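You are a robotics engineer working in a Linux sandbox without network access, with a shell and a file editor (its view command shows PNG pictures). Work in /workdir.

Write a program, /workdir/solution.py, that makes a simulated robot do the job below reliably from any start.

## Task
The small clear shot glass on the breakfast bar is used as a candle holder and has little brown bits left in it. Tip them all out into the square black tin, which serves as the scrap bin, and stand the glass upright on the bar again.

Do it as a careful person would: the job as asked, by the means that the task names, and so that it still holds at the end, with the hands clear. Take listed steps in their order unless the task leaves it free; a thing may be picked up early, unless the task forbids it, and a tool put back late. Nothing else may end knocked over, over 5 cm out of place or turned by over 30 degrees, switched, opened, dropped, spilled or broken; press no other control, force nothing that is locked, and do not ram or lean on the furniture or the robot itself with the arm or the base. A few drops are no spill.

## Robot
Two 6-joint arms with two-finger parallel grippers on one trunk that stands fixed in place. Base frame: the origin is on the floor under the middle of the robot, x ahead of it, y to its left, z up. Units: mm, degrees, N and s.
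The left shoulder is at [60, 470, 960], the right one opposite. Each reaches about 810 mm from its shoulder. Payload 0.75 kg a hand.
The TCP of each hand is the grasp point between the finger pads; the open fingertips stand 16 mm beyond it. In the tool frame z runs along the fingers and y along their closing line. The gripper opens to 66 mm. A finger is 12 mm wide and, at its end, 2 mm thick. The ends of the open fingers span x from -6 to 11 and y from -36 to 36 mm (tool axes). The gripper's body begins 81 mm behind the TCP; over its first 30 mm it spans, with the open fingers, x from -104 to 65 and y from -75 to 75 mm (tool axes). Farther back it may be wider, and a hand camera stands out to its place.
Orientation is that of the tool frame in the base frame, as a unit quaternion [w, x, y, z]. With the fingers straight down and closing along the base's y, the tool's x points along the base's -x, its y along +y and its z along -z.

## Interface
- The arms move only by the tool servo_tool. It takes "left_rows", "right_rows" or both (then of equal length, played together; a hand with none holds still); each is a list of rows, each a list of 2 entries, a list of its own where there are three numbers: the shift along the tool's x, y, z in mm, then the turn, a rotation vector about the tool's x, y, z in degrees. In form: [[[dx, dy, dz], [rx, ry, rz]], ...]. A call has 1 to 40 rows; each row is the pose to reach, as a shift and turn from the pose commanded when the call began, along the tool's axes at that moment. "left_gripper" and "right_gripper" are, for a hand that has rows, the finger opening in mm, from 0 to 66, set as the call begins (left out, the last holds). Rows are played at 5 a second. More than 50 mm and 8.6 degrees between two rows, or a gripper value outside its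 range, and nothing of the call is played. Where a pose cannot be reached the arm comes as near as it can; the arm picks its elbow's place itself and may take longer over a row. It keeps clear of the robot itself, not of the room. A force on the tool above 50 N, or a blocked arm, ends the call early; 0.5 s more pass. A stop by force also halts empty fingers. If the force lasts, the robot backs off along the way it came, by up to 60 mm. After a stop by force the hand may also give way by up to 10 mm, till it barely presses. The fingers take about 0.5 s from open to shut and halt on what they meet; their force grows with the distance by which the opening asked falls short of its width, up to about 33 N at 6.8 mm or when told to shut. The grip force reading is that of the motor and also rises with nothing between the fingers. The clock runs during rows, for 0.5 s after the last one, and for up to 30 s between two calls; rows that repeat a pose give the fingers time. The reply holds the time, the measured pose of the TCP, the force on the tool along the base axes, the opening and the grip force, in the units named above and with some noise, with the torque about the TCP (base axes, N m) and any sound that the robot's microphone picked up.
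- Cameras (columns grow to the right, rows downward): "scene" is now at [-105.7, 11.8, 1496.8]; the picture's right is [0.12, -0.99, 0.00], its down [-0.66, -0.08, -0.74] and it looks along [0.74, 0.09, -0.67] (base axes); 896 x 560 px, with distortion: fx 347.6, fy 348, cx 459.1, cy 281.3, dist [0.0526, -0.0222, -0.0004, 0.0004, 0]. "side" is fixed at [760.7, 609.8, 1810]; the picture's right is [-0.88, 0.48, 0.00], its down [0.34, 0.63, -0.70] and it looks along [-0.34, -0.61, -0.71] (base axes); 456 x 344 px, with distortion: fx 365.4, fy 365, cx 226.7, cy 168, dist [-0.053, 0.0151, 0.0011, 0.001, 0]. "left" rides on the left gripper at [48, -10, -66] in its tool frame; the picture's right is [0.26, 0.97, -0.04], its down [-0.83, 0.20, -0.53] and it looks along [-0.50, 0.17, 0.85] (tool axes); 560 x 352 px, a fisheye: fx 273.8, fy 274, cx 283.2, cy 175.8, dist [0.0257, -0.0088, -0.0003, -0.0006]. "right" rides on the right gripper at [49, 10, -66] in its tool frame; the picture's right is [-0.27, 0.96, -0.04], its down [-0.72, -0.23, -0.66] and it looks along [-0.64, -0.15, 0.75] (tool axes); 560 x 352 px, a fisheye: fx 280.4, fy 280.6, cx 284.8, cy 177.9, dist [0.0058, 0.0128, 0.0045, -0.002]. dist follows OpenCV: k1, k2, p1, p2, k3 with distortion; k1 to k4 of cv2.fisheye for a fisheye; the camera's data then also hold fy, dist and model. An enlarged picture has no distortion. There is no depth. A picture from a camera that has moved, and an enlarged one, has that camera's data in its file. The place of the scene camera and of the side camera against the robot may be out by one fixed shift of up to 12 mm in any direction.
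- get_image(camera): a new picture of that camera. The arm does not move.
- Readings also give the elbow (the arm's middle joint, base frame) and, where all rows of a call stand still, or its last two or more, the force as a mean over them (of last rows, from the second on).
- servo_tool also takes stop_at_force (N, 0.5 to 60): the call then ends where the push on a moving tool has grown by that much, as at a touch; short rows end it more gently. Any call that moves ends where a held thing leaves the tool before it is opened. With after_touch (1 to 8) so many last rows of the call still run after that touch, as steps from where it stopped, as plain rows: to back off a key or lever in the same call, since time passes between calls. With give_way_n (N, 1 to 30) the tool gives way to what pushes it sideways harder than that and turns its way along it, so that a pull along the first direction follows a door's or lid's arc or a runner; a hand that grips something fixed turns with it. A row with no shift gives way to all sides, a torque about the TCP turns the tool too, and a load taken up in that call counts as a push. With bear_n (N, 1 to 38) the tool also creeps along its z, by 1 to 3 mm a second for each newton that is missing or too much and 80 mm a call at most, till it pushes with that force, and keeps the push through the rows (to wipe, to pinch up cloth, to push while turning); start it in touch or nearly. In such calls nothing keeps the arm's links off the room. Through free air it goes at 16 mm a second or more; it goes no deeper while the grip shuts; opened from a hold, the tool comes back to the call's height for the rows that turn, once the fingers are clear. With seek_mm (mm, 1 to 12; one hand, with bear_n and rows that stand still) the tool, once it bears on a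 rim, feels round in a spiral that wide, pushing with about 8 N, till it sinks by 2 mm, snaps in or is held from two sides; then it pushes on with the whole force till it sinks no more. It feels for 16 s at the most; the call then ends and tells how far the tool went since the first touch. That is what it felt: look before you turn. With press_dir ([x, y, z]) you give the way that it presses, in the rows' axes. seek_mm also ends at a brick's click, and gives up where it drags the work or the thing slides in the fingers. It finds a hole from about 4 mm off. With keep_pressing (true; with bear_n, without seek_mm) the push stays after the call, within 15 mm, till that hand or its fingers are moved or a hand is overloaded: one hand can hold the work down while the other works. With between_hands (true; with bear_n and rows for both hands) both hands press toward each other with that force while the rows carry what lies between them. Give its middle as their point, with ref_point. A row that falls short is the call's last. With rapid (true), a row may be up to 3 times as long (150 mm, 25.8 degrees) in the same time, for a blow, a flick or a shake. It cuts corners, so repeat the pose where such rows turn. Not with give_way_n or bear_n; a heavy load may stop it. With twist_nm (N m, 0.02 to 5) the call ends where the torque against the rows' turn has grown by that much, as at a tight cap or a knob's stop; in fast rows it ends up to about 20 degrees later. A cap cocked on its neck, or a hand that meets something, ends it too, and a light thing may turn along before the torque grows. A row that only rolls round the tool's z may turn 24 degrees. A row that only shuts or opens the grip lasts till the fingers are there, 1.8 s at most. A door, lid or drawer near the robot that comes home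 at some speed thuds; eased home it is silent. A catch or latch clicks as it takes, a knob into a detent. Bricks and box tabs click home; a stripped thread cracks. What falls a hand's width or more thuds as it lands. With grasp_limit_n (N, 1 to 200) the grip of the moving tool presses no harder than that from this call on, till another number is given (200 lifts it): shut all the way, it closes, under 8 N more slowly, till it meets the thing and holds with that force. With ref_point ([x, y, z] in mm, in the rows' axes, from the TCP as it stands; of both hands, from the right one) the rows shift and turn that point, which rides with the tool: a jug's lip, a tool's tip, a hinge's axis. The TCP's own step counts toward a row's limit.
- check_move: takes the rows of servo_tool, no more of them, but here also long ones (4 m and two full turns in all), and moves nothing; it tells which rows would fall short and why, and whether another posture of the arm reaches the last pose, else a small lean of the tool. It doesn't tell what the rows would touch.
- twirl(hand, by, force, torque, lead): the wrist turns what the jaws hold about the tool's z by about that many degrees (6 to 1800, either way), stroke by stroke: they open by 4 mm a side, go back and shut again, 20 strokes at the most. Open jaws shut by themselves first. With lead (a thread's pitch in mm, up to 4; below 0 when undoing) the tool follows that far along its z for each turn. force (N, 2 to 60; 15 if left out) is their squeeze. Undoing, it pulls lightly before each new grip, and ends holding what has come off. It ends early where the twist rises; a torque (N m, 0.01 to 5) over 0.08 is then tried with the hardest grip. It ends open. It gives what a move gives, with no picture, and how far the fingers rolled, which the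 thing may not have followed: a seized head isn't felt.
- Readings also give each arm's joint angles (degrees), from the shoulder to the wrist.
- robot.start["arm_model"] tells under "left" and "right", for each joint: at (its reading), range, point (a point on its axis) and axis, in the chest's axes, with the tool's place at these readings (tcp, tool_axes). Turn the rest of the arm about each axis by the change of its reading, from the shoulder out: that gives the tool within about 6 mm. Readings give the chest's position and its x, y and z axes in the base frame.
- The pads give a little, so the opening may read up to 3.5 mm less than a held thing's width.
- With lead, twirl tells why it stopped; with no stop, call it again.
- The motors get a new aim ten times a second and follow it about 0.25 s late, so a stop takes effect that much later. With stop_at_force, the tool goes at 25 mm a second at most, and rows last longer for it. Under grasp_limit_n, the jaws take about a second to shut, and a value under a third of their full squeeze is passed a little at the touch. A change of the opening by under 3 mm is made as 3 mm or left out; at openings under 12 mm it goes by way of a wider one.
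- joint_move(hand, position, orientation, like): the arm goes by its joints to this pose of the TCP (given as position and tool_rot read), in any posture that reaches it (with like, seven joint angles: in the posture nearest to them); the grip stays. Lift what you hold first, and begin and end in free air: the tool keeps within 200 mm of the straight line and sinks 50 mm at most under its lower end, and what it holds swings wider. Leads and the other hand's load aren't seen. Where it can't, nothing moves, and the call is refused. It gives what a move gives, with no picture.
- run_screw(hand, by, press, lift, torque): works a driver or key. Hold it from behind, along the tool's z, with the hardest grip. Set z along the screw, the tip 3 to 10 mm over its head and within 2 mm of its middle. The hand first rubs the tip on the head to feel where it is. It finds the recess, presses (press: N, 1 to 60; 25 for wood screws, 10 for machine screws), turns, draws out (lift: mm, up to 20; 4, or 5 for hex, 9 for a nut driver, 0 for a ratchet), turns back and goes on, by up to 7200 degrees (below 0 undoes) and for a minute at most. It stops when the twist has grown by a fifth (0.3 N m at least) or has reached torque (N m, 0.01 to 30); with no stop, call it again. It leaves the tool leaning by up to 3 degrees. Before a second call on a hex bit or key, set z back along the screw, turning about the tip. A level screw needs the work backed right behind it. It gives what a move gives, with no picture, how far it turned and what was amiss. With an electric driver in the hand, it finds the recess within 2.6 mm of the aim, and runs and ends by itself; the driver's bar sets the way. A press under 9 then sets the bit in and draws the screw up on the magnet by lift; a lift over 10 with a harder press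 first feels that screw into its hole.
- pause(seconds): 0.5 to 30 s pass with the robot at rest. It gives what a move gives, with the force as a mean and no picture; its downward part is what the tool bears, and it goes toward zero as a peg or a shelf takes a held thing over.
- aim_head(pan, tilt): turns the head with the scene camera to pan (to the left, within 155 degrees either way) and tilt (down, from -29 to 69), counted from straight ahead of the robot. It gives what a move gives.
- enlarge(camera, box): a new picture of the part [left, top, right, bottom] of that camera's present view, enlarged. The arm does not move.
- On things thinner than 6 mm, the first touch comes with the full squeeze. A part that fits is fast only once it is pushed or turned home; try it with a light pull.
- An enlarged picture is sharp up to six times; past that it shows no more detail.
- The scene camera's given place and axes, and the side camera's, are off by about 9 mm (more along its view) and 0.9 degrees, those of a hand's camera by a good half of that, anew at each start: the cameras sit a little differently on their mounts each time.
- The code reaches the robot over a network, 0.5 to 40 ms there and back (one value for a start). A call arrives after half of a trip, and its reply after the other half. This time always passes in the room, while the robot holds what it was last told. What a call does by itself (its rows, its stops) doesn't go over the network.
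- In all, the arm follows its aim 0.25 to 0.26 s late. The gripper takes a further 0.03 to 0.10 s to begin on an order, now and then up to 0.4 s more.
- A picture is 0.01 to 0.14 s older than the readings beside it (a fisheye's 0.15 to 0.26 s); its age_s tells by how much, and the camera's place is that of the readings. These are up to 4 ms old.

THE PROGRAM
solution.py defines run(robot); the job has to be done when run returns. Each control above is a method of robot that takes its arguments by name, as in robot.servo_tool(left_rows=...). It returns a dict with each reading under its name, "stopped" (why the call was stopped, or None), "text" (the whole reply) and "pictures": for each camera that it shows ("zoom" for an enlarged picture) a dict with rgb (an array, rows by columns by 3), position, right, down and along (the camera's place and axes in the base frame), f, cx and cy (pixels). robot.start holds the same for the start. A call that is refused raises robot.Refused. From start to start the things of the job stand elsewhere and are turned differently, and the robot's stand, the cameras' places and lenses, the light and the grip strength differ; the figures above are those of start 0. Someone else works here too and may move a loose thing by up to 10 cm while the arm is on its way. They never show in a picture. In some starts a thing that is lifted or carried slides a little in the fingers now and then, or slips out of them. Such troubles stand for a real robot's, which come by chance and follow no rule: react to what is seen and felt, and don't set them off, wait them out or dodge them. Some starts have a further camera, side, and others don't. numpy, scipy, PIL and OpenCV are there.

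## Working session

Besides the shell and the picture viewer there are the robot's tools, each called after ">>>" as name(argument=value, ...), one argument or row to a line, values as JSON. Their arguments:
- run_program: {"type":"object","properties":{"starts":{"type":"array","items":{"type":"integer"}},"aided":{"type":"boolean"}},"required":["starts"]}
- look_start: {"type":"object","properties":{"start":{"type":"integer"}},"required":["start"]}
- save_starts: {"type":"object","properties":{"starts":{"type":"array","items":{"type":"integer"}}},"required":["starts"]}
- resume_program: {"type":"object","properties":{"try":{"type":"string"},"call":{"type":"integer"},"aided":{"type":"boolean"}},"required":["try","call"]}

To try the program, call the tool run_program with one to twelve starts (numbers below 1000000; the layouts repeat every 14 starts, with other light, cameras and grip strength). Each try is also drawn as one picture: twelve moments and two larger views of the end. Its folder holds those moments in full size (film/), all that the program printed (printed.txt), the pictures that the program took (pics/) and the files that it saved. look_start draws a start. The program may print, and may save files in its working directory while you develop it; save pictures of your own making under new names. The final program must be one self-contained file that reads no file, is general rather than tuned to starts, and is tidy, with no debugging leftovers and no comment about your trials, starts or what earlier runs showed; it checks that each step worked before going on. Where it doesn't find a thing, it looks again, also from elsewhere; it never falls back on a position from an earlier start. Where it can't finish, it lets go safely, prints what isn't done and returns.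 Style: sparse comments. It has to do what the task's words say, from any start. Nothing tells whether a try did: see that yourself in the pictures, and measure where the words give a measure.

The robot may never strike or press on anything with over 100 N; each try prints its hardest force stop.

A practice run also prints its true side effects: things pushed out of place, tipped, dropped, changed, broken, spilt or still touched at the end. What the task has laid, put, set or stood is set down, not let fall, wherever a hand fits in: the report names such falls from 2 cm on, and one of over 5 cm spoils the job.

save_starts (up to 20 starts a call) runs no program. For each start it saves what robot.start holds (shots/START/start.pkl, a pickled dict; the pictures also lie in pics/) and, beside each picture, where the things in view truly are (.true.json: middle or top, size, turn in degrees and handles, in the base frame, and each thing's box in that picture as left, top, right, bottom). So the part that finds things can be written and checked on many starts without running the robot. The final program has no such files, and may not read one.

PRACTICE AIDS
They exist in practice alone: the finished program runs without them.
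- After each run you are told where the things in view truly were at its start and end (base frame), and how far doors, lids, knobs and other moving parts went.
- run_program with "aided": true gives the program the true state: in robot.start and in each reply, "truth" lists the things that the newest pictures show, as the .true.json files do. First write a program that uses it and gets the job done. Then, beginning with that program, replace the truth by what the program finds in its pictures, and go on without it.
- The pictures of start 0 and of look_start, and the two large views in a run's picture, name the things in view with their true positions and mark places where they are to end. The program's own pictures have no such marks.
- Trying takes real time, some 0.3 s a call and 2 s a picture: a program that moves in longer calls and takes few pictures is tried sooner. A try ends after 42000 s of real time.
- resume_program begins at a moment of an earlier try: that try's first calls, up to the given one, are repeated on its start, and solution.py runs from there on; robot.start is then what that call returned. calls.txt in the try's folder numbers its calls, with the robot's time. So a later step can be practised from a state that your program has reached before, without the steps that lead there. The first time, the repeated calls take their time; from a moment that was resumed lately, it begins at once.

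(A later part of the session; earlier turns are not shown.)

View /workdir/dev/m1.png

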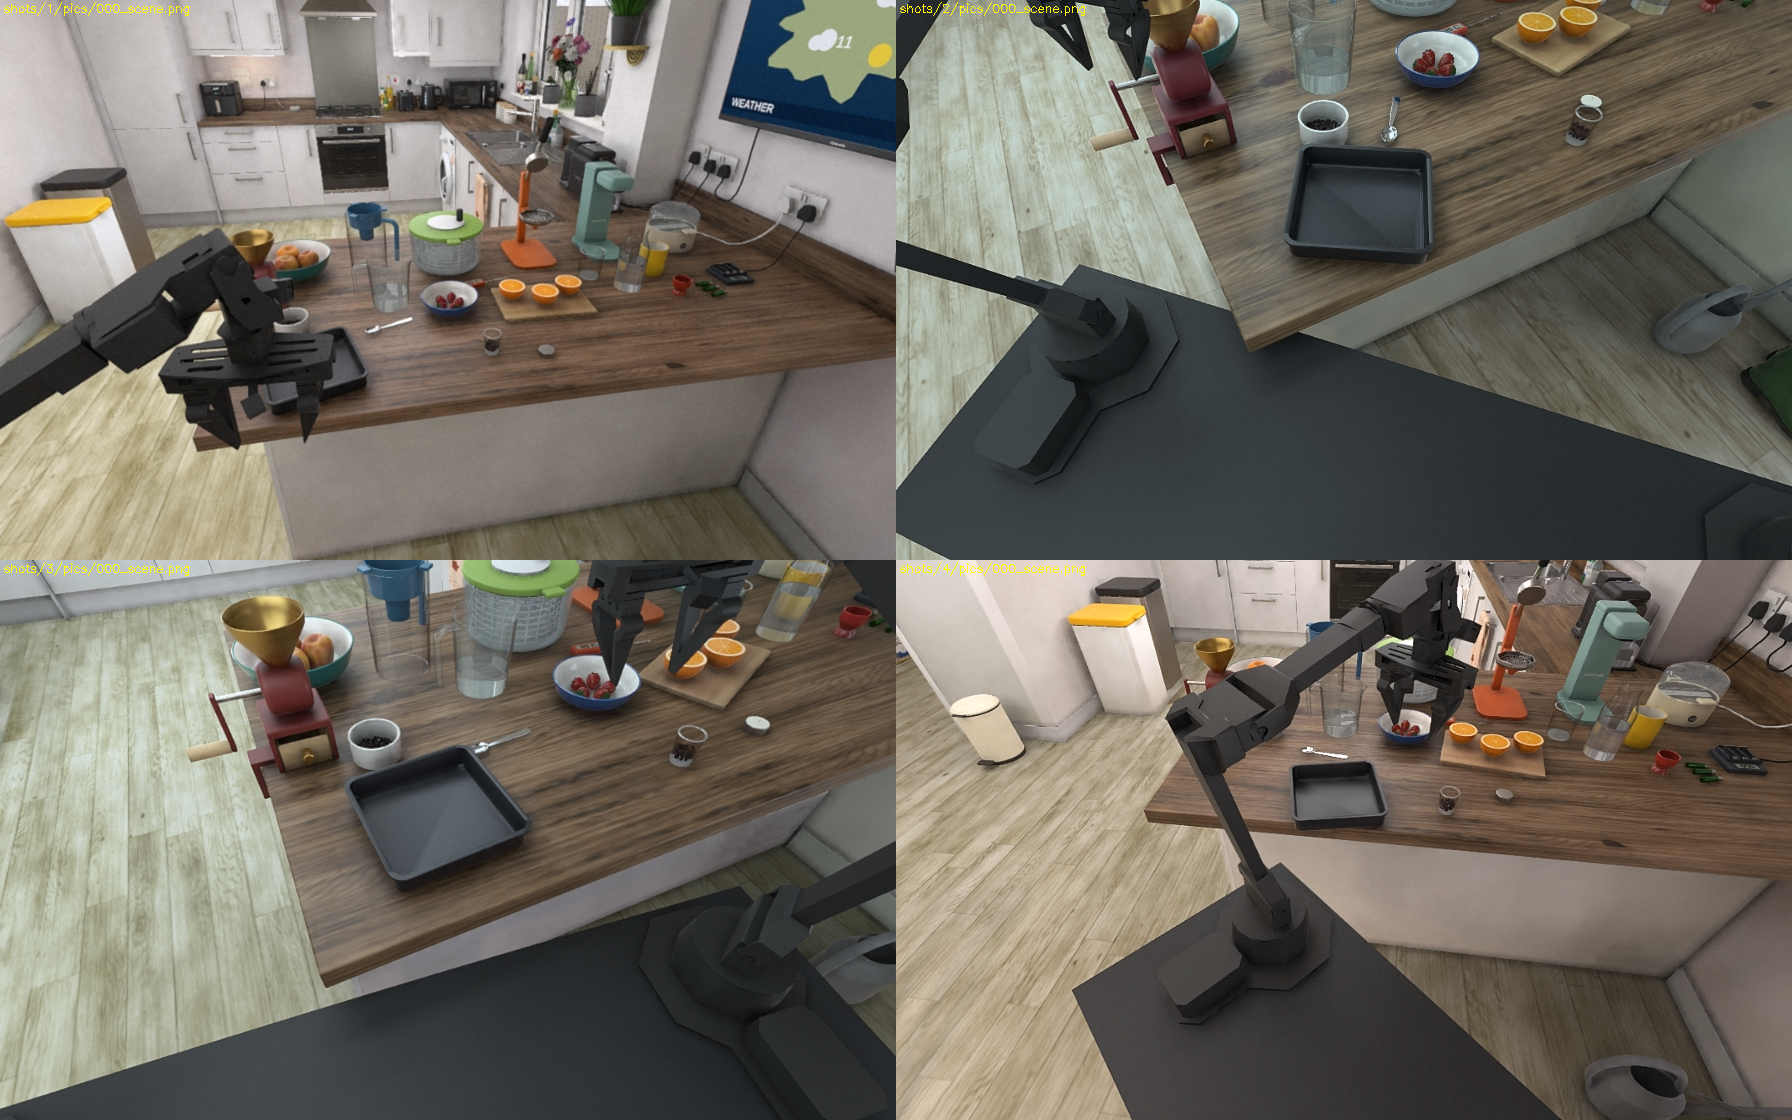

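View /workdir/dev/m2.png

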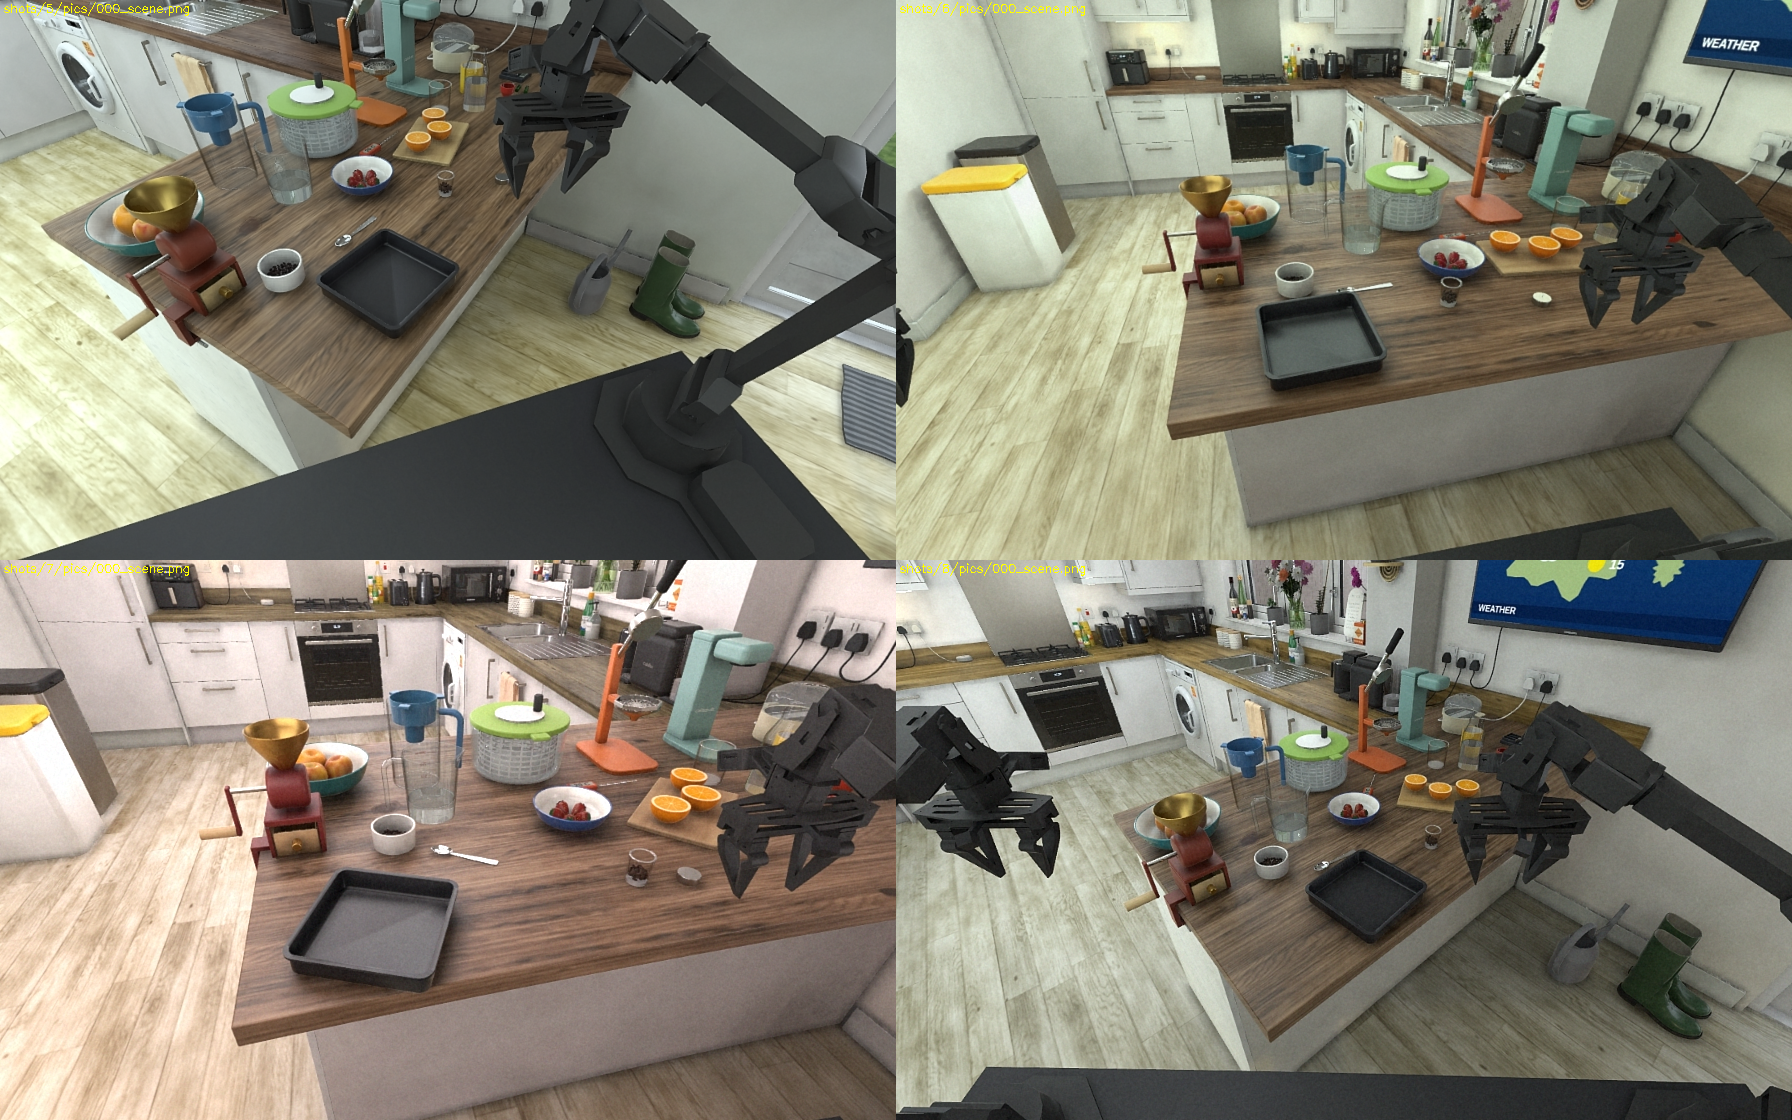

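View /workdir/dev/m3.png

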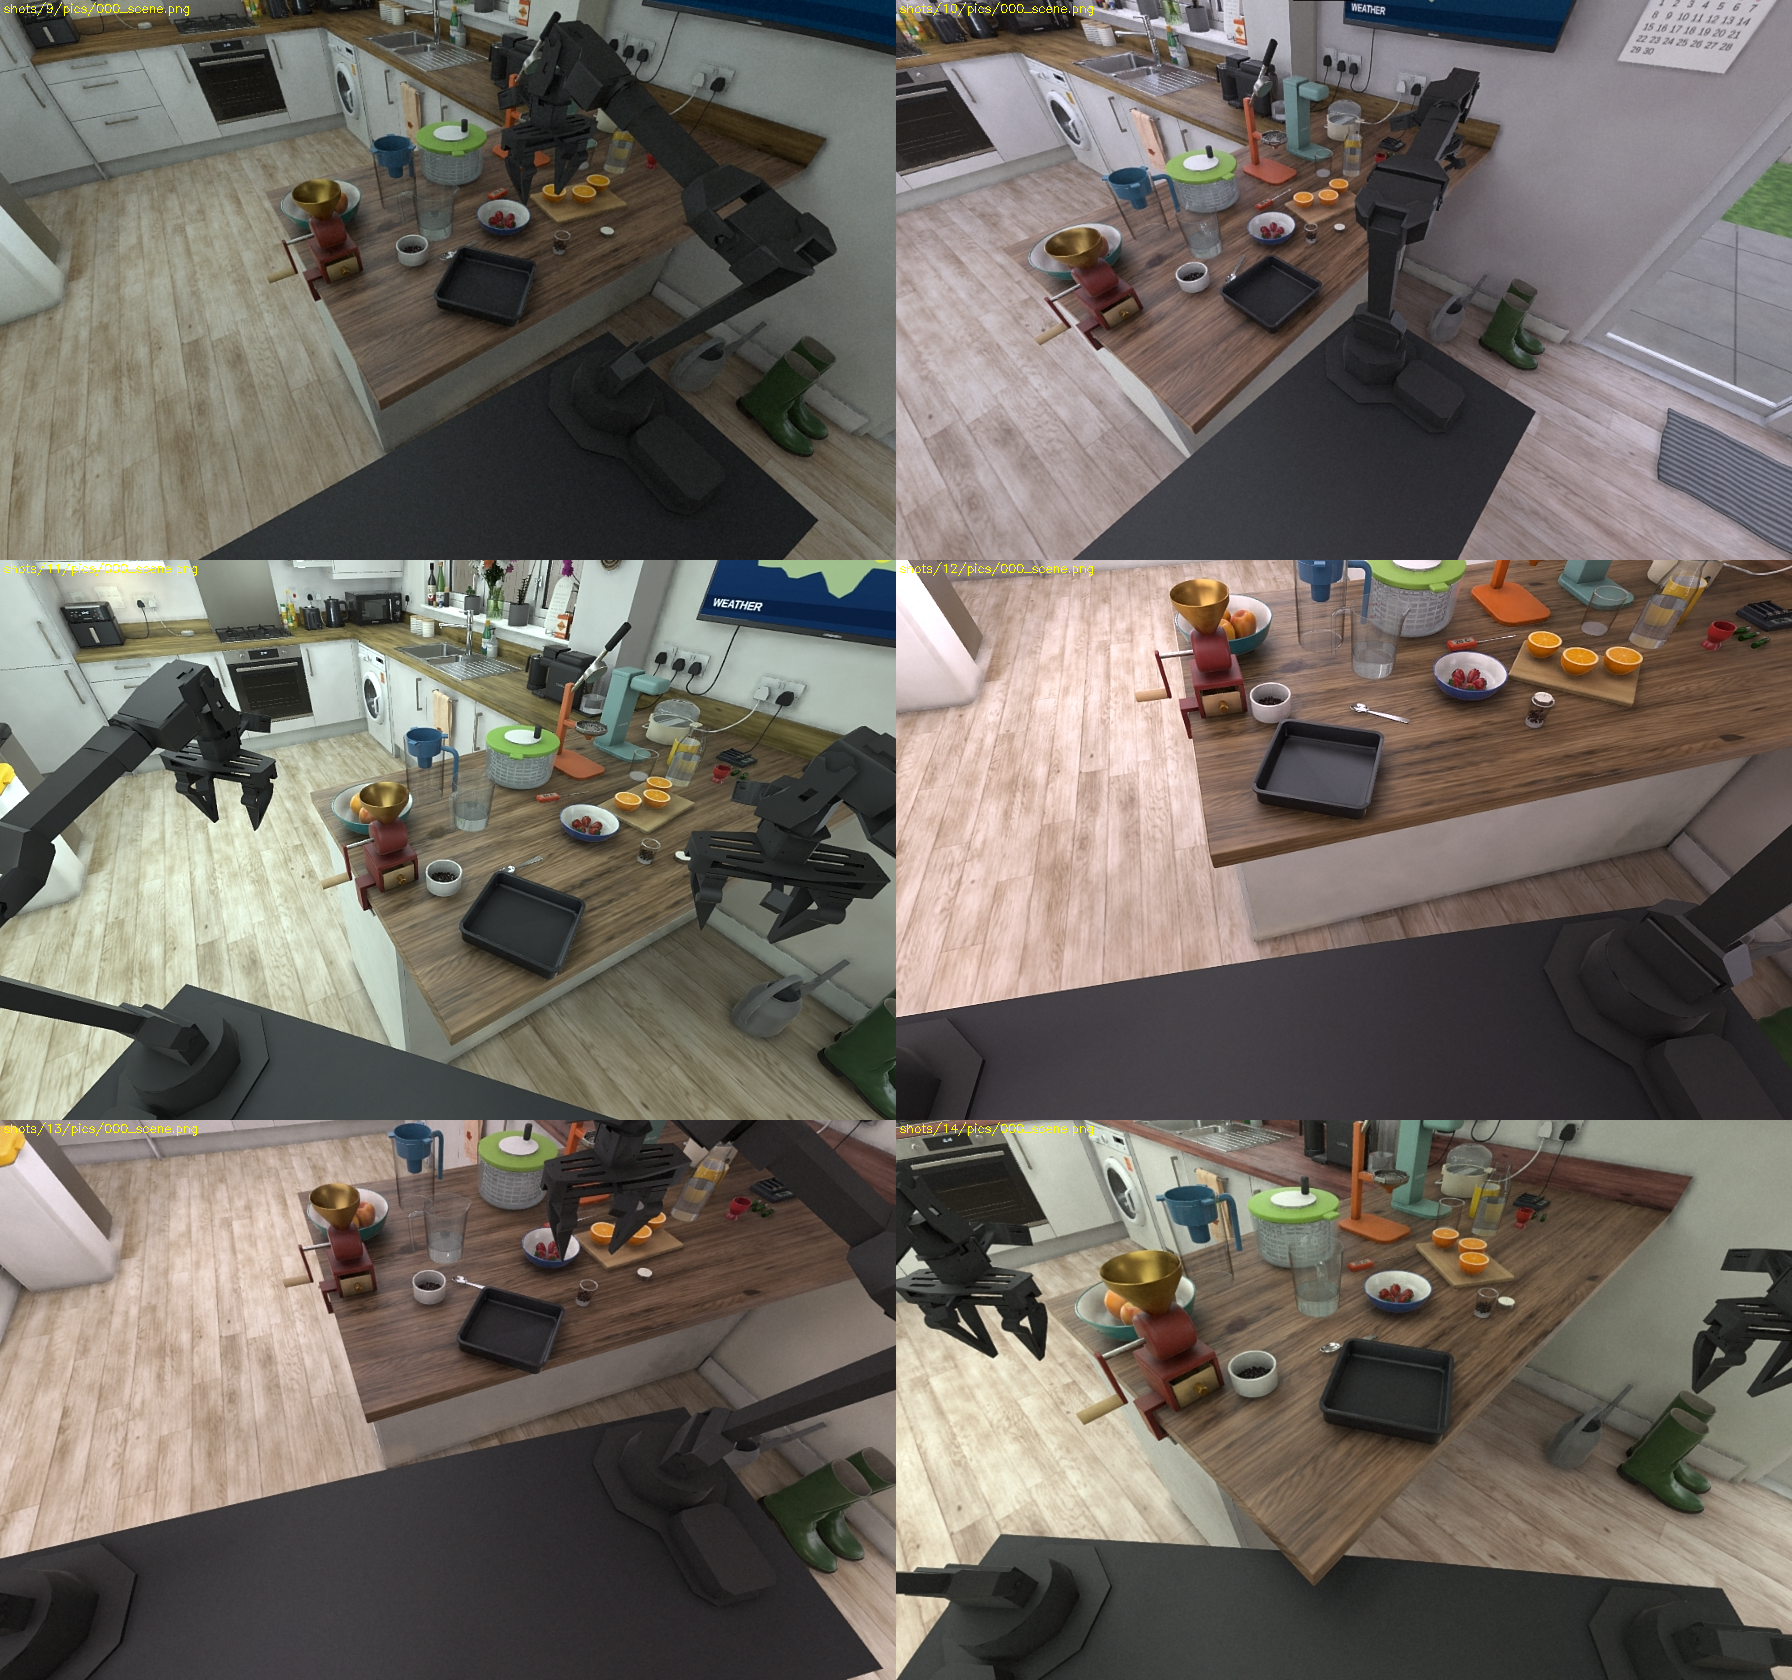

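```bash
cd /workdir && cat > dev/kin.py <<'E'
import numpy as np, cv2
from scipy.spatial.transform import Rotation as Rot

UP = np.array([0.0, 0.0, 1.0])

def unit(v):
    v = np.asarray(v, float)
    return v / np.linalg.norm(v, axis=-1, keepdims=True)

def turn(axis, deg):
    return Rot.from_rotvec(unit(axis) * np.radians(deg)).as_matrix()

def wrap(a):
    return (a + 180.0) % 360.0 - 180.0

def attitude(heading, pitch, roll=0.0):
    """Tool axes: fingers along heading, pitched down; roll 0 has the hand camera on top."""
    level = np.array([[0, 0, 1], [0, -1, 0], [1, 0, 0]], float)
    return turn(UP, heading) @ turn([0, 1, 0], pitch) @ level @ turn(UP, roll)

class Kin:
    def __init__(self, start, hand):
        m = start['arm_model'][hand]
        self.at = np.array(m['at']); self.range = np.array(m['range'])
        self.pts = np.array(m['point']) + start['chest position']
        self.axes = np.array(m['axis'])
        self.tcp = np.array(m['tcp']) + start['chest position']
        self.R0 = Rot.from_matrix(np.array(m['tool_axes']).T).as_matrix()
        self.shoulder = self.pts[1]
        self.upper = np.linalg.norm(self.pts[3] - self.pts[1])
        self.fore = np.linalg.norm(self.pts[5] - self.pts[3])
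        self.hand = np.linalg.norm(self.tcp - self.pts[5])
    def fk(self, q):
        R, t = np.eye(3), np.zeros(3)
        P, A = [], []
        for i in range(7):
            P.append(R @ self.pts[i] + t); A.append(R @ self.axes[i])
            if i == 2: continue
            Ri = turn(self.axes[i], q[i] - self.at[i])
            t = t + R @ (self.pts[i] - Ri @ self.pts[i]); R = R @ Ri
        return R @ self.tcp + t, R @ self.R0, np.array(P), np.array(A)
    def ik(self, p, R, q):
        q = np.array(q, float)
        for _ in range(40):
            p0, R0, P, A = self.fk(q)
            e = np.r_[p - p0, 200 * Rot.from_matrix(R @ R0.T).as_rotvec()]
            if np.linalg.norm(e) < 0.1: break
            J = np.c_[np.cross(A, p0 - P), 200 * A].T
            d = np.degrees(J.T @ np.linalg.solve(J @ J.T + 25 * np.eye(6), e))
            q += d * min(1, 15 / np.abs(d).max())
        return q, np.linalg.norm(e)
E
cat > dev/probe1.py <<'E'
import pickle
class Arm:
    def __init__(self, robot, hand):
        self.robot, self.hand = robot, hand
        self.kin = Kin(robot.start, hand)
        self.take(robot.start)
        self.cp, self.cR = self.p.copy(), self.R.copy()
    def take(self, r):
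        h = self.hand
        self.last = r
        self.p = np.array(r[h + '_position']); w, x, y, z = r[h + '_tool_rot']
        self.R = Rot.from_quat([x, y, z, w]).as_matrix()
        self.q = np.array(r[h + '_joint angles'])
    def go(self, poses, mm=25, deg=7, grip=None, hold=0, **kw):
        dense = []
        p0, R0 = self.cp, self.cR
        for p, R in poses:
            rv = Rot.from_matrix(R0.T @ R).as_rotvec()
            n = int(max(1, np.ceil(np.linalg.norm(p - p0) / mm), np.ceil(np.degrees(np.linalg.norm(rv)) / deg)))
            dense += [(p0 + (p - p0) * k / n, R0 @ Rot.from_rotvec(rv * k / n).as_matrix()) for k in range(1, n + 1)]
            p0, R0 = p, R
        dense += [dense[-1]] * hold
        while dense:
            part, dense = dense[:20], dense[20:]
            rows = [[(self.cR.T @ (p - self.cp)).tolist(), np.degrees(Rot.from_matrix(self.cR.T @ R).as_rotvec()).tolist()] for p, R in part]
            a = {self.hand + '_rows': rows, **kw}
            if grip is not None: a[self.hand + '_gripper'] = grip
            r = self.robot.servo_tool(**a)
            self.take(r); self.cp, self.cR = part[-1]
            h = self.hand
            print('t', r['t'], 'stop', r['stopped'], 'err', (self.p - self.cp).round(1), np.degrees(Rot.from_matrix(self.R @ self.cR.T).as_rotvec()).round(1), 'q', self.q, 'F', r[h + '_ft_force'], 'w', r[h + '_gripper_width'], r[h + '_finger_force'], list(r.get('pictures', {})))
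        return r

def run(robot):
    log = []
    def keep(tag, r):
        log.append((tag, r)); pickle.dump(log, open('log.pkl', 'wb'))
        if 'truth' in r:
            print(tag, [o for o in things(r) if 'glass' in o['name']])
        return r
    def things(r):
        t = r['truth']
        return t['things'] if isinstance(t, dict) else t
    print(robot.start['truth'])
    T = {o['name']: o for o in things(robot.start)}
    g, tin = T['shot glass'], T['brownie tin']
    l, t, r_, b = g['box']; cx, cy = (l + r_) / 2, (t + b) / 2
    r = keep('zoom', robot.enlarge(camera='scene', box=[cx - 75, cy - 47, cx + 75, cy + 47]))
    print(r['text']); print({k: (v if k != 'rgb' else v.shape) for k, v in r['pictures']['zoom'].items()})
    keep('zoom', robot.enlarge(camera='scene', box=[cx - 150, cy - 94, cx + 150, cy + 94]))
    G = np.array(g['centre']); z0 = g['foot_top_z'][0]
    hand = 'right' if G[1] < 0 else 'left'
    arm = Arm(robot, hand)
    d = G - arm.kin.shoulder
    h0 = np.degrees(np.arctan2(d[1], d[0])) + 30
    R = attitude(h0, 45)
    grasp = np.array([G[0], G[1], z0 + 34])
    hover = grasp + [0, 0, 130]
    p1 = arm.cp.copy(); p1[2] = max(p1[2], hover[2])
    arm.go([(p1, attitude(180, 90)), (p1 * .7 + hover * .3, attitude(h0 + 70, 80)), (hover, R)], mm=40, deg=8)
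    keep('hover', robot.get_image(camera=hand)); keep('hover', robot.get_image(camera='scene'))
    for dz in (80, 45):
        arm.go([(grasp + [0, 0, dz], R)])
        arm.go([(arm.cp + grasp + [0, 0, dz] - arm.p, R)])
        keep('down', robot.get_image(camera=hand))
    r = keep('zoomhand', robot.enlarge(camera=hand, box=[140, 0, 420, 280]))
    print({k: (v if k != 'rgb' else v.shape) for k, v in r['pictures']['zoom'].items()})
    arm.go([(arm.cp + grasp - arm.p, R)], mm=10)
    keep('at', robot.get_image(camera=hand))
    keep('at', robot.enlarge(camera='scene', box=[cx - 100, cy - 80, cx + 124, cy + 60]))
    pick = arm.cp.copy()
    r = arm.go([(arm.cp, R)], grip=0, hold=5, grasp_limit_n=20)
    print(r['text'])
    keep('grip', robot.get_image(camera=hand))
    arm.go([(arm.cp + [0, 0, 70], R)], mm=10)
    keep('lift', robot.get_image(camera=hand))
    C = np.array(tin['centre']); d = C - arm.kin.shoulder
    h1 = np.degrees(np.arctan2(d[1], d[0])) + 30
    over = np.array([C[0], C[1], z0 + 105])
    arm.go([(over, attitude(h1, 45))])
    keep('over', robot.get_image(camera=hand)); keep('over', robot.get_image(camera='scene'))
    l, t, r_, b = tin['box']; tb = [l - 30, t - 50, r_ + 70, b + 10]
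    s = 1 if abs(arm.kin.ik(over, attitude(h1, 45, 10), arm.q)[0][6]) < abs(arm.q[6]) else -1
    path = [(45, 60, 90), (45, 120, 85), (45, 180, 80), (30, 180, 90), (15, 180, 110), (0, 180, 130)]
    for pt, ro, z in path:
        arm.go([(np.array([C[0], C[1], z0 + z]), attitude(h1, pt, s * ro))], deg=5)
        keep('pour', robot.get_image(camera=hand)); keep('pour', robot.enlarge(camera='scene', box=tb))
    arm.go([(np.array([C[0], C[1], z0 + z]), attitude(h1, pt, s * ro)) for pt, ro, z in path[::-1]] + [(over, attitude(h1, 45)), (pick + [0, 0, 70], R)])
    arm.go([(pick + [0, 0, 10], R)], mm=10)
    for k in range(6):
        arm.go([(arm.cp - [0, 0, 3], R)], hold=2)
    keep('set', robot.get_image(camera=hand))
    arm.go([(arm.cp, R)], grip=66, hold=3)
    arm.go([(arm.cp + [0, 0, 100], R)], mm=15)
    keep('end', robot.get_image(camera=hand))
E
cat dev/kin.py dev/probe1.py > solution.py
```

```text
(no output)
```

>>> run_program(
  starts=[6],
  aided=true,
)

```text
start 6: the program crashed; ended at 0 s after 0 calls; force stops 0; side effects: none; picture: runs/002_start6/film.png
truly, at the start (base frame, mm): shot glass middle [618.0, -372.0, 988.0], turned -155.0 degrees; brownie tin middle [524.0, -60.0, 980.0], turned 96.0 degrees; tealight middle [585.0, -583.0, 967.0], turned -43.0 degrees
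truly, at the end (base frame, mm): shot glass middle [618.0, -372.0, 988.0], turned -155.0 degrees; brownie tin middle [524.0, -60.0, 980.0], turned 96.0 degrees; tealight middle [585.0, -583.0, 967.0], turned -43.0 degrees
[{'name': 'shot glass', 'centre': [618.0, -372.0, 988.0], 'size': [46.0, 45.0, 58.0], 'yaw': -155.0, 'tilt': 0, 'foot_top_z': [959.0, 1017.0]}, {'name': 'brownie tin', 'centre': [524.0, -60.0, 980.0], 'size': [210.0, 210.0, 42.0], 'yaw': 96.0, 'tilt': 0, 'foot_top_z': [959.0, 1001.0]}, {'name': 'tealight', 'centre': [585.0, -583.0, 967.0], 'size': [40.0, 40.0, 16.0], 'yaw': -43.0, 'tilt': 0, 'foot_top_z': [959.0, 975.0]}]
Traceback (most recent call last):
  File "solution.py", line 98, in run
    l, t, r_, b = g['box']; cx, cy = (l + r_) / 2, (t + b) / 2
                  ~^^^^^^^
KeyError: 'box'
```

```bash
cd /workdir && cat > dev/cam.py <<'E'
class View:
    """A picture with its camera."""
    def __init__(self, pic):
        self.rgb = np.ascontiguousarray(pic['rgb'], np.uint8)
        self.h, self.w = self.rgb.shape[:2]
        self.p = np.array(pic['position'], float)
        self.R = Rot.from_matrix(np.c_[pic['right'], pic['down'], pic['along']]).as_matrix()
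        self.f = np.array([pic['f'], pic.get('fy', pic['f'])], float)
        self.c = np.array([pic['cx'], pic['cy']], float)
        self.fisheye = pic.get('model') == 'fisheye'
        self.dist = np.array(pic['dist'] if pic.get('dist') is not None else np.zeros(5), float)
    def pixels(self, v):
        x, y, z = np.moveaxis(v, -1, 0)
        k = self.dist
        if self.fisheye:
            r = np.hypot(x, y) + 1e-9
            t = np.arctan2(r, z); s = np.minimum(t, 1.4) ** 2
            g = t * (1 + s * (k[0] + s * (k[1] + s * (k[2] + s * k[3])))) / r
            u, v = x * g, y * g
        else:
            z = np.maximum(z, 1e-3); x, y = x / z, y / z
            s = np.minimum(x * x + y * y, 2.6)
            g = 1 + s * (k[0] + s * (k[1] + s * k[4]))
            u = x * g + 2 * k[2] * x * y + k[3] * (s + 2 * x * x)
            v = y * g + k[2] * (s + 2 * y * y) + 2 * k[3] * x * y
        return np.stack([u, v], -1) * self.f + self.c
    def project(self, P):
        return self.pixels((np.asarray(P, float) - self.p) @ self.R)
    def rays(self, uv):
        uv = np.asarray(uv, float)
        K = np.array([[self.f[0], 0, self.c[0]], [0, self.f[1], self.c[1]], [0, 0, 1]])
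        undo = cv2.fisheye.undistortPoints if self.fisheye else cv2.undistortPoints
        xy = undo(uv.reshape(-1, 1, 2), K, self.dist).reshape(uv.shape)
        return unit(np.concatenate([xy, np.ones_like(xy[..., :1])], -1)) @ self.R.T
    def on_level(self, uv, z):
        d = self.rays(uv)
        return self.p + d * (z - self.p[2]) / d[..., 2:]
E
python3 - <<'E'
s=open('/workdir/dev/probe1.py').read()
s=s.replace("    l, t, r_, b = g['box']; cx, cy = (l + r_) / 2, (t + b) / 2\n","    V = View(robot.start['pictures']['scene']); cx, cy = map(int, V.project(g['centre']))\n")
s=s.replace("l, t, r_, b = tin['box']; tb = [l - 30, t - 50, r_ + 70, b + 10]","u, v = map(int, V.project(tin['centre'])); tb = [u - 100, v - 100, u + 156, v + 60]")
open('/workdir/dev/probe1.py','w').write(s)
E
cat dev/kin.py dev/cam.py dev/probe1.py > solution.py
```

```text
(no output)
```

>>> run_program(
  starts=[6],
  aided=true,
)

```text
start 6: the program ran to its end; ended at 54 s after 54 calls; force stops 0; side effects: none; picture: runs/003_start6/film.png
truly, at the start (base frame, mm): shot glass middle [618.0, -372.0, 988.0], turned -155.0 degrees; brownie tin middle [524.0, -60.0, 980.0], turned 96.0 degrees; tealight middle [585.0, -583.0, 967.0], turned -43.0 degrees
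truly, at the end (base frame, mm): shot glass middle [621.0, -373.0, 988.0], turned -155.0 degrees; brownie tin middle [524.0, -60.0, 980.0], turned 96.0 degrees; strawberry middle [734.0, -428.0, 980.0], turned 174.0 degrees; strawberry middle [755.0, -405.0, 980.0], turned 102.0 degrees; berry bowl middle [760.0, -431.0, 984.0], turned -42.0 degrees; strawberry middle [749.0, -455.0, 980.0], turned -114.0 degrees; strawberry middle [783.0, -418.0, 980.0], turned 30.0 degrees; strawberry middle [780.0, -449.0, 980.0], turned -42.0 degrees; teaspoon middle [701.0, -195.0, 963.0], turned 7.0 degrees; tealight middle [585.0, -583.0, 967.0], turned -43.0 degrees; orange half middle [806.0, -600.0, 995.0], turned -93.0 degrees; water jug middle [917.0, -215.0, 1035.0], turned 85.0 degrees; probe thermometer middle [921.0, -559.0, 968.0], turned -82.0 degrees; orange half middle [760.0, -685.0, 995.0], turned -93.0 degrees; serving board middle [781.0, -688.0, 967.0], turned -93.0 degrees; bean ramekin middle [733.0, -31.0, 983.0], turned -74.0 degrees
truly, parts that move: grounds drawer slides from 0 (shut) to 79 (open) mm: 0 at the start, 0 to 0 on the way, 0 at the end; coffee mill crank turns from 0 (shut) to 360 (open) degrees: 0 at the start, 0 to 0 on the way, 0 at the end
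e': 'shot glass', 'centre': [533.0, -57.0, 1054.0], 'size': [46.0, 45.0, 58.0], 'yaw': -78.0, 'tilt': 120, 'foot_top_z': [1014.0, 1093.0]}]
t 30.2 stop None err [  0.9   2.  -12.7] [-1.6  0.6  0.4] q [  28.9   26.1    0.    87.7  111.5   47.  -121.6] F [9.2, 7.0, 1.4] w 39.6 19.2 []
pour [{'name': 'shot glass', 'centre': [534.0, -63.0, 1088.0], 'size': [46.0, 45.0, 58.0], 'yaw': -88.0, 'tilt': 136, 'foot_top_z': [1047.0, 1128.0]}]
pour [{'name': 'shot glass', 'centre': [534.0, -63.0, 1088.0], 'size': [46.0, 45.0, 58.0], 'yaw': -88.0, 'tilt': 136, 'foot_top_z': [1047.0, 1128.0]}]
t 34.8 stop None err [-1.2 -1.1 -6.4] [-1.1  0.1  0.4] q [33.5 30.4  0.  60.8 31.2 56.1 18. ] F [-12.6, -7.8, -4.6] w 39.6 19.3 []
t 39.3 stop None err [  3.5   1.5 -24.2] [-1.5  1.9  0.3] q [ 26.5  26.    0.   67.6  31.6  55.1 131.2] F [22.1, 10.6, 3.5] w 39.6 19.5 []
t 41.8 stop None err [ -1.7  -0.4 -18. ] [-0.2  2.1  0.3] q [  1.2  19.3   0.   77.7  34.   52.5 127.8] F [3.6, 0.8, -3.9] w 39.6 19.3 []
t 43.5 stop None err [-1.6 -0.6  1.6] [-0.2  0.2  0.3] q [  1.2  20.1   0.   85.   39.3  44.6 119.8] F [3.0, -2.1, 4.8] w 39.6 19.4 []
t 44.6 stop None err [-0.5 -0.6  0.2] [-0.   0.3  0.2] q [  1.2  20.5   0.   85.1  39.6  44.2 119.5] F [-1.6, -0.6, 3.1] w 39.6 19.9 []
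t 45.8 stop None err [ 0.5 -0.4  1.4] [-0.1  0.2  0. ] q [  1.2  20.7   0.   85.3  40.   43.8 119. ] F [3.0, -0.6, 6.1] w 39.6 19.5 []
t 46.9 stop None err [-0.  -0.3  1.2] [-0.   0.3  0.2] q [  1.2  20.9   0.   85.7  40.3  43.4 118.6] F [2.6, -1.2, 5.1] w 39.6 19.2 []
t 48.0 stop None err [1.  0.2 3.9] [-0.  -0.3  0.1] q [  1.2  20.9   0.   85.9  40.8  42.8 118. ] F [3.7, -1.2, 7.0] w 39.6 19.7 []
t 49.1 stop None err [1.7 0.5 6.8] [ 0.1 -0.7  0.1] q [  1.2  20.9   0.   86.1  41.4  42.3 117.4] F [9.6, -2.1, 10.7] w 39.6 19.6 []
t 50.2 stop None err [2.  0.6 9.8] [ 0.1 -0.8  0.2] q [  1.2  20.9   0.   86.2  41.6  42.1 117. ] F [6.3, -1.3, 11.9] w 39.6 19.6 []
set [{'name': 'shot glass', 'centre': [621.0, -374.0, 988.0], 'size': [46.0, 45.0, 58.0], 'yaw': -156.0, 'tilt': 1, 'foot_top_z': [959.0, 1018.0]}]
t 52.6 stop None err [ 2.3  1.4 10.4] [ 0.2 -1.1  0.4] q [  1.2  20.9   0.   86.2  42.   42.1 116.4] F [3.1, 0.3, 1.2] w 65.5 0.2 []
t 54.5 stop None err [  3.5  -0.6 -20.6] [-0.4  2.4 -0. ] q [  1.3  20.1   0.   72.5  31.6  56.2 131.5] F [-1.1, 0.3, -8.0] w 65.5 0.0 []
end [{'name': 'shot glass', 'centre': [621.0, -373.0, 988.0], 'size': [46.0, 45.0, 58.0], 'yaw': -155.0, 'tilt': 0, 'foot_top_z': [959.0, 1017.0]}]
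```

```bash
cd /workdir/runs/003_start6 && ls . pics | head -80 | tr '\n' ' '; sed -e "s/'name': 'shot glass', //; s/'size': \[46.0, 45.0, 58.0\], //" printed.txt | cut -c1-420 | grep -v '^left_\|^right_\|^chest' | head -60
```

```text
.: calls.txt film film.png log.pkl pics printed.txt solution.py  pics: 000_left.json 000_left.png 000_right.json 000_right.png 000_scene.json 000_scene.png 000_side.json 000_side.png 001_zoom.json 001_zoom.png 002_zoom.json 002_zoom.png 004_right.json 004_right.png 005_scene.json 005_scene.png 008_right.json 008_right.png 011_right.json 011_right.png 012_zoom.json 012_zoom.png 014_right.json 014_right.png 015_zoom.json 015_zoom.png 018_right.json 018_right.png 020_right.json 020_right.png 023_right.json 023_right.png 024_scene.json 024_scene.png 026_right.json 026_right.png 027_zoom.json 027_zoom.png 030_right.json 030_right.png 031_zoom.json 031_zoom.png 033_right.json 033_right.png 034_zoom.json 034_zoom.png 036_right.json 036_right.png 037_zoom.json 037_zoom.png 040_right.json 040_right.png 041_zoom.json 041_zoom.png 043_right.json 043_right.png 044_zoom.json 044_zoom.png 058_right.json 058_right.png 062_right.json 062_right.png [{'centre': [618.0, -372.0, 988.0], 'yaw': -155.0, 'tilt': 0, 'foot_top_z': [959.0, 1017.0]}, {'name': 'brownie tin', 'centre': [524.0, -60.0, 980.0], 'size': [210.0, 210.0, 42.0], 'yaw': 96.0, 'tilt': 0, 'foot_top_z': [959.0, 1001.0]}, {'name': 'tealight', 'centre': [585.0, -583.0, 967.0], 'size': [40.0, 40.0, 16.0], 'yaw': -43.0, 'tilt': 0, 'foot_top_z': [959.0, 975.0]}]
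zoom [{'centre': [618.0, -372.0, 988.0], 'yaw': -155.0, 'tilt': 0, 'foot_top_z': [959.0, 1017.0]}]
5.99 times; it has an f, cx and cy of its own
{'position': array([ -98.3,  -17. , 1513.9]), 'right': array([-0.1541, -0.9881,  0.    ]), 'down': array([-0.5348,  0.0834, -0.8409]), 'along': array([ 0.8308, -0.1296, -0.5413]), 'f': 2447.4, 'cx': -184.6, 'cy': 206.5, 'age_s': 0.096, 'rgb': (563, 896, 3)}
zoom [{'centre': [618.0, -372.0, 988.0], 'yaw': -155.0, 'tilt': 0, 'foot_top_z': [959.0, 1017.0]}]
t 4.6 stop None err [-2.5 -2.1 -2.2] [-0.3  0.8  0.4] q [  0.7  18.6   0.   64.   30.   64.  135.1] F [-17.8, -1.8, -7.4] w 66.0 0.0 []
hover [{'centre': [618.0, -372.0, 988.0], 'yaw': -155.0, 'tilt': 0, 'foot_top_z': [959.0, 1017.0]}]
hover [{'centre': [618.0, -372.0, 988.0], 'yaw': -155.0, 'tilt': 0, 'foot_top_z': [959.0, 1017.0]}]
t 5.6 stop None err [ 1.6 -1.4  0. ] [-0.2  0.4  0.2] q [  0.8  18.7   0.   73.1  32.8  55.7 129.8] F [6.9, -0.5, 6.8] w 66.0 0.0 []
t 6.3 stop None err [ 2.3 -2.8 -3.9] [-0.1  0.8 -0. ] q [  0.8  18.7   0.   73.8  32.9  55.3 129.7] F [9.5, -0.7, 5.7] w 66.0 0.1 []
down [{'centre': [618.0, -372.0, 988.0], 'yaw': -155.0, 'tilt': 0, 'foot_top_z': [959.0, 1017.0]}]
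t 7.2 stop None err [ 0.6 -1.3  4.6] [-0.1  0.   0. ] q [  0.8  18.8   0.   78.9  35.4  50.3 125.4] F [2.1, -0.8, 5.3] w 66.0 0.1 []
t 7.9 stop None err [ 0.6 -2.5  3.1] [-0.1  0.   0. ] q [  0.8  18.9   0.   80.1  36.   49.3 124.6] F [3.3, -1.7, 5.8] w 66.0 0.1 []
down [{'centre': [618.0, -372.0, 988.0], 'yaw': -155.0, 'tilt': 0, 'foot_top_z': [959.0, 1017.0]}]
zoomhand [{'centre': [618.0, -372.0, 988.0], 'yaw': -155.0, 'tilt': 0, 'foot_top_z': [959.0, 1017.0]}]
{'position': array([ 618.8, -392.2, 1114.5]), 'right': array([ 0.4844, -0.8457, -0.2241]), 'down': array([-0.8743, -0.459 , -0.1576]), 'along': array([ 0.0304,  0.2723, -0.9617]), 'f': 402.9, 'cx': 303.8, 'cy': 379.4, 'age_s': 0.194, 'rgb': (560, 560, 3)}
t 9.5 stop None err [ 0.5 -0.5  3.2] [ 0.  -0.   0.1] q [  1.1  20.8   0.   85.7  40.4  43.2 118.4] F [3.2, -1.3, 5.2] w 66.0 0.0 []
at [{'centre': [618.0, -372.0, 988.0], 'yaw': -155.0, 'tilt': 0, 'foot_top_z': [959.0, 1017.0]}]
at [{'centre': [618.0, -372.0, 988.0], 'yaw': -155.0, 'tilt': 0, 'foot_top_z': [959.0, 1017.0]}]
t 12.2 stop None err [0.5 1.  2.1] [ 0.  -0.   0.1] q [  1.4  20.8   0.   85.9  40.5  42.9 118.4] F [1.5, -0.5, 5.8] w 39.6 19.5 []
t: 12.2
right joints allow a turn about the tool's z of: [50.0, -290.0]
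head pan, tilt: [-8.9, 32.8]
grip [{'centre': [619.0, -373.0, 988.0], 'yaw': -156.0, 'tilt': 1, 'foot_top_z': [959.0, 1018.0]}]
t 14.2 stop None err [  0.5   0.4 -24.5] [-0.4  2.8 -0.2] q [  1.4  20.1   0.   77.4  33.4  52.4 128.6] F [0.1, -0.4, -9.2] w 39.6 19.7 []
lift [{'centre': [619.0, -373.0, 1032.0], 'yaw': -155.0, 'tilt': 3, 'foot_top_z': [1001.0, 1063.0]}]
t 17.3 stop None err [ 0.9 -3.1 -4.9] [-0.8  0.3 -0.2] q [ 33.2  30.3   0.   57.2  30.1  58.9 134. ] F [-18.7, -13.0, -8.2] w 39.6 19.4 []
over [{'centre': [527.0, -68.0, 1056.0], 'yaw': -124.0, 'tilt': 1, 'foot_top_z': [1027.0, 1086.0]}]
over [{'centre': [527.0, -68.0, 1056.0], 'yaw': -124.0, 'tilt': 1, 'foot_top_z': [1027.0, 1086.0]}]
t 20.4 stop None err [ 1.8 -0.6 -4. ] [-0.7  0.2 -0.1] q [33.4 30.7  0.  59.3 31.  56.7 72.3] F [4.4, 2.9, 4.5] w 39.6 19.9 []
pour [{'centre': [533.0, -65.0, 1044.0], 'yaw': -82.0, 'tilt': 41, 'foot_top_z': [1006.0, 1082.0]}]
pour [{'centre': [533.0, -65.0, 1044.0], 'yaw': -82.0, 'tilt': 41, 'foot_top_z': [1006.0, 1082.0]}]
t 23.4 stop None err [ 1.3 -0.8 -6.3] [-1.   0.5 -0.4] q [33.4 30.7  0.  60.5 31.  55.8 12.3] F [6.7, 2.9, 4.4] w 39.6 19.4 []
pour [{'centre': [534.0, -62.0, 1040.0], 'yaw': -49.0, 'tilt': 76, 'foot_top_z': [1003.0, 1078.0]}]
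pour [{'centre': [534.0, -62.0, 1040.0], 'yaw': -49.0, 'tilt': 76, 'foot_top_z': [1003.0, 1078.0]}]
t 26.5 stop None err [ 1.3 -0.6 -4.8] [-0.8  0.2 -0.2] q [ 33.4  30.7   0.   61.2  31.5  55.  -48.6] F [5.3, 2.2, 4.3] w 39.6 19.7 []
pour [{'centre': [530.0, -58.0, 1039.0], 'yaw': -23.0, 'tilt': 91, 'foot_top_z': [1010.0, 1068.0]}]
pour [{'centre': [530.0, -58.0, 1039.0], 'yaw': -23.0, 'tilt': 91, 'foot_top_z': [1010.0, 1068.0]}]
t 27.9 stop None err [  1.1   1.4 -26.8] [-2.3  1.6  0.6] q [ 31.2  27.8   0.   75.3  55.4  42.5 -71.4] F [19.0, 12.3, -0.3] w 39.6 19.6 []
pour [{'centre': [531.0, -58.0, 1029.0], 'yaw': -58.0, 'tilt': 105, 'foot_top_z': [994.0, 1065.0]}]
pour [{'centre': [531.0, -58.0, 1030.0], 'yaw': -58.0, 'tilt': 105, 'foot_top_z': [994.0, 1065.0]}]
t 29.1 stop None err [  0.8   4.6 -25.3] [-2.   1.5  0.5] q [ 29.8  26.1   0.   83.2  85.5  40.1 -98.6] F [18.9, 10.2, -2.7] w 39.6 20.0 []
pour [{'centre': [533.0, -57.0, 1053.0], 'yaw': -78.0, 'tilt': 120, 'foot_top_z': [1014.0, 1093.0]}]
pour [{'centre': [533.0, -57.0, 1054.0], 'yaw': -78.0, 'tilt': 120, 'foot_top_z': [1014.0, 1093.0]}]
t 30.2 stop None err [  0.9   2.  -12.7] [-1.6  0.6  0.4] q [  28.9   26.1    0.    87.7  111.5   47.  -121.6] F [9.2, 7.0, 1.4] w 39.6 19.2 []
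pour [{'centre': [534.0, -63.0, 1088.0], 'yaw': -88.0, 'tilt': 136, 'foot_top_z': [1047.0, 1128.0]}]
pour [{'centre': [534.0, -63.0, 1088.0], 'yaw': -88.0, 'tilt': 136, 'foot_top_z': [1047.0, 1128.0]}]
t 34.8 stop None err [-1.2 -1.1 -6.4] [-1.1  0.1  0.4] q [33.5 30.4  0.  60.8 31.2 56.1 18. ] F [-12.6, -7.8, -4.6] w 39.6 19.3 []
t 39.3 stop None err [  3.5   1.5 -24.2] [-1.5  1.9  0.3] q [ 26.5  26.    0.   67.6  31.6  55.1 131.2] F [22.1, 10.6, 3.5] w 39.6 19.5 []
t 41.8 stop None err [ -1.7  -0.4 -18. ] [-0.2  2.1  0.3] q [  1.2  19.3   0.   77.7  34.   52.5 127.8] F [3.6, 0.8, -3.9] w 39.6 19.3 []
t 43.5 stop None err [-1.6 -0.6  1.6] [-0.2  0.2  0.3] q [  1.2  20.1   0.   85.   39.3  44.6 119.8] F [3.0, -2.1, 4.8] w 39.6 19.4 []
t 44.6 stop None err [-0.5 -0.6  0.2] [-0.   0.3  0.2] q [  1.2  20.5   0.   85.1  39.6  44.2 119.5] F [-1.6, -0.6, 3.1] w 39.6 19.9 []
t 45.8 stop None err [ 0.5 -0.4  1.4] [-0.1  0.2  0. ] q [  1.2  20.7   0.   85.3  40.   43.8 119. ] F [3.0, -0.6, 6.1] w 39.6 19.5 []
t 46.9 stop None err [-0.  -0.3  1.2] [-0.   0.3  0.2] q [  1.2  20.9   0.   85.7  40.3  43.4 118.6] F [2.6, -1.2, 5.1] w 39.6 19.2 []
t 48.0 stop None err [1.  0.2 3.9] [-0.  -0.3  0.1] q [  1.2  20.9   0.   85.9  40.8  42.8 118. ] F [3.7, -1.2, 7.0] w 39.6 19.7 []
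t 49.1 stop None err [1.7 0.5 6.8] [ 0.1 -0.7  0.1] q [  1.2  20.9   0.   86.1  41.4  42.3 117.4] F [9.6, -2.1, 10.7] w 39.6 19.6 []
t 50.2 stop None err [2.  0.6 9.8] [ 0.1 -0.8  0.2] q [  1.2  20.9   0.   86.2  41.6  42.1 117. ] F [6.3, -1.3, 11.9] w 39.6 19.6 []
set [{'centre': [621.0, -374.0, 988.0], 'yaw': -156.0, 'tilt': 1, 'foot_top_z': [959.0, 1018.0]}]
t 52.6 stop None err [ 2.3  1.4 10.4] [ 0.2 -1.1  0.4] q [  1.2  20.9   0.   86.2  42.   42.1 116.4] F [3.1, 0.3, 1.2] w 65.5 0.2 []
t 54.5 stop None err [  3.5  -0.6 -20.6] [-0.4  2.4 -0. ] q [  1.3  20.1   0.   72.5  31.6  56.2 131.5] F [-1.1, 0.3, -8.0] w 65.5 0.0 []
```

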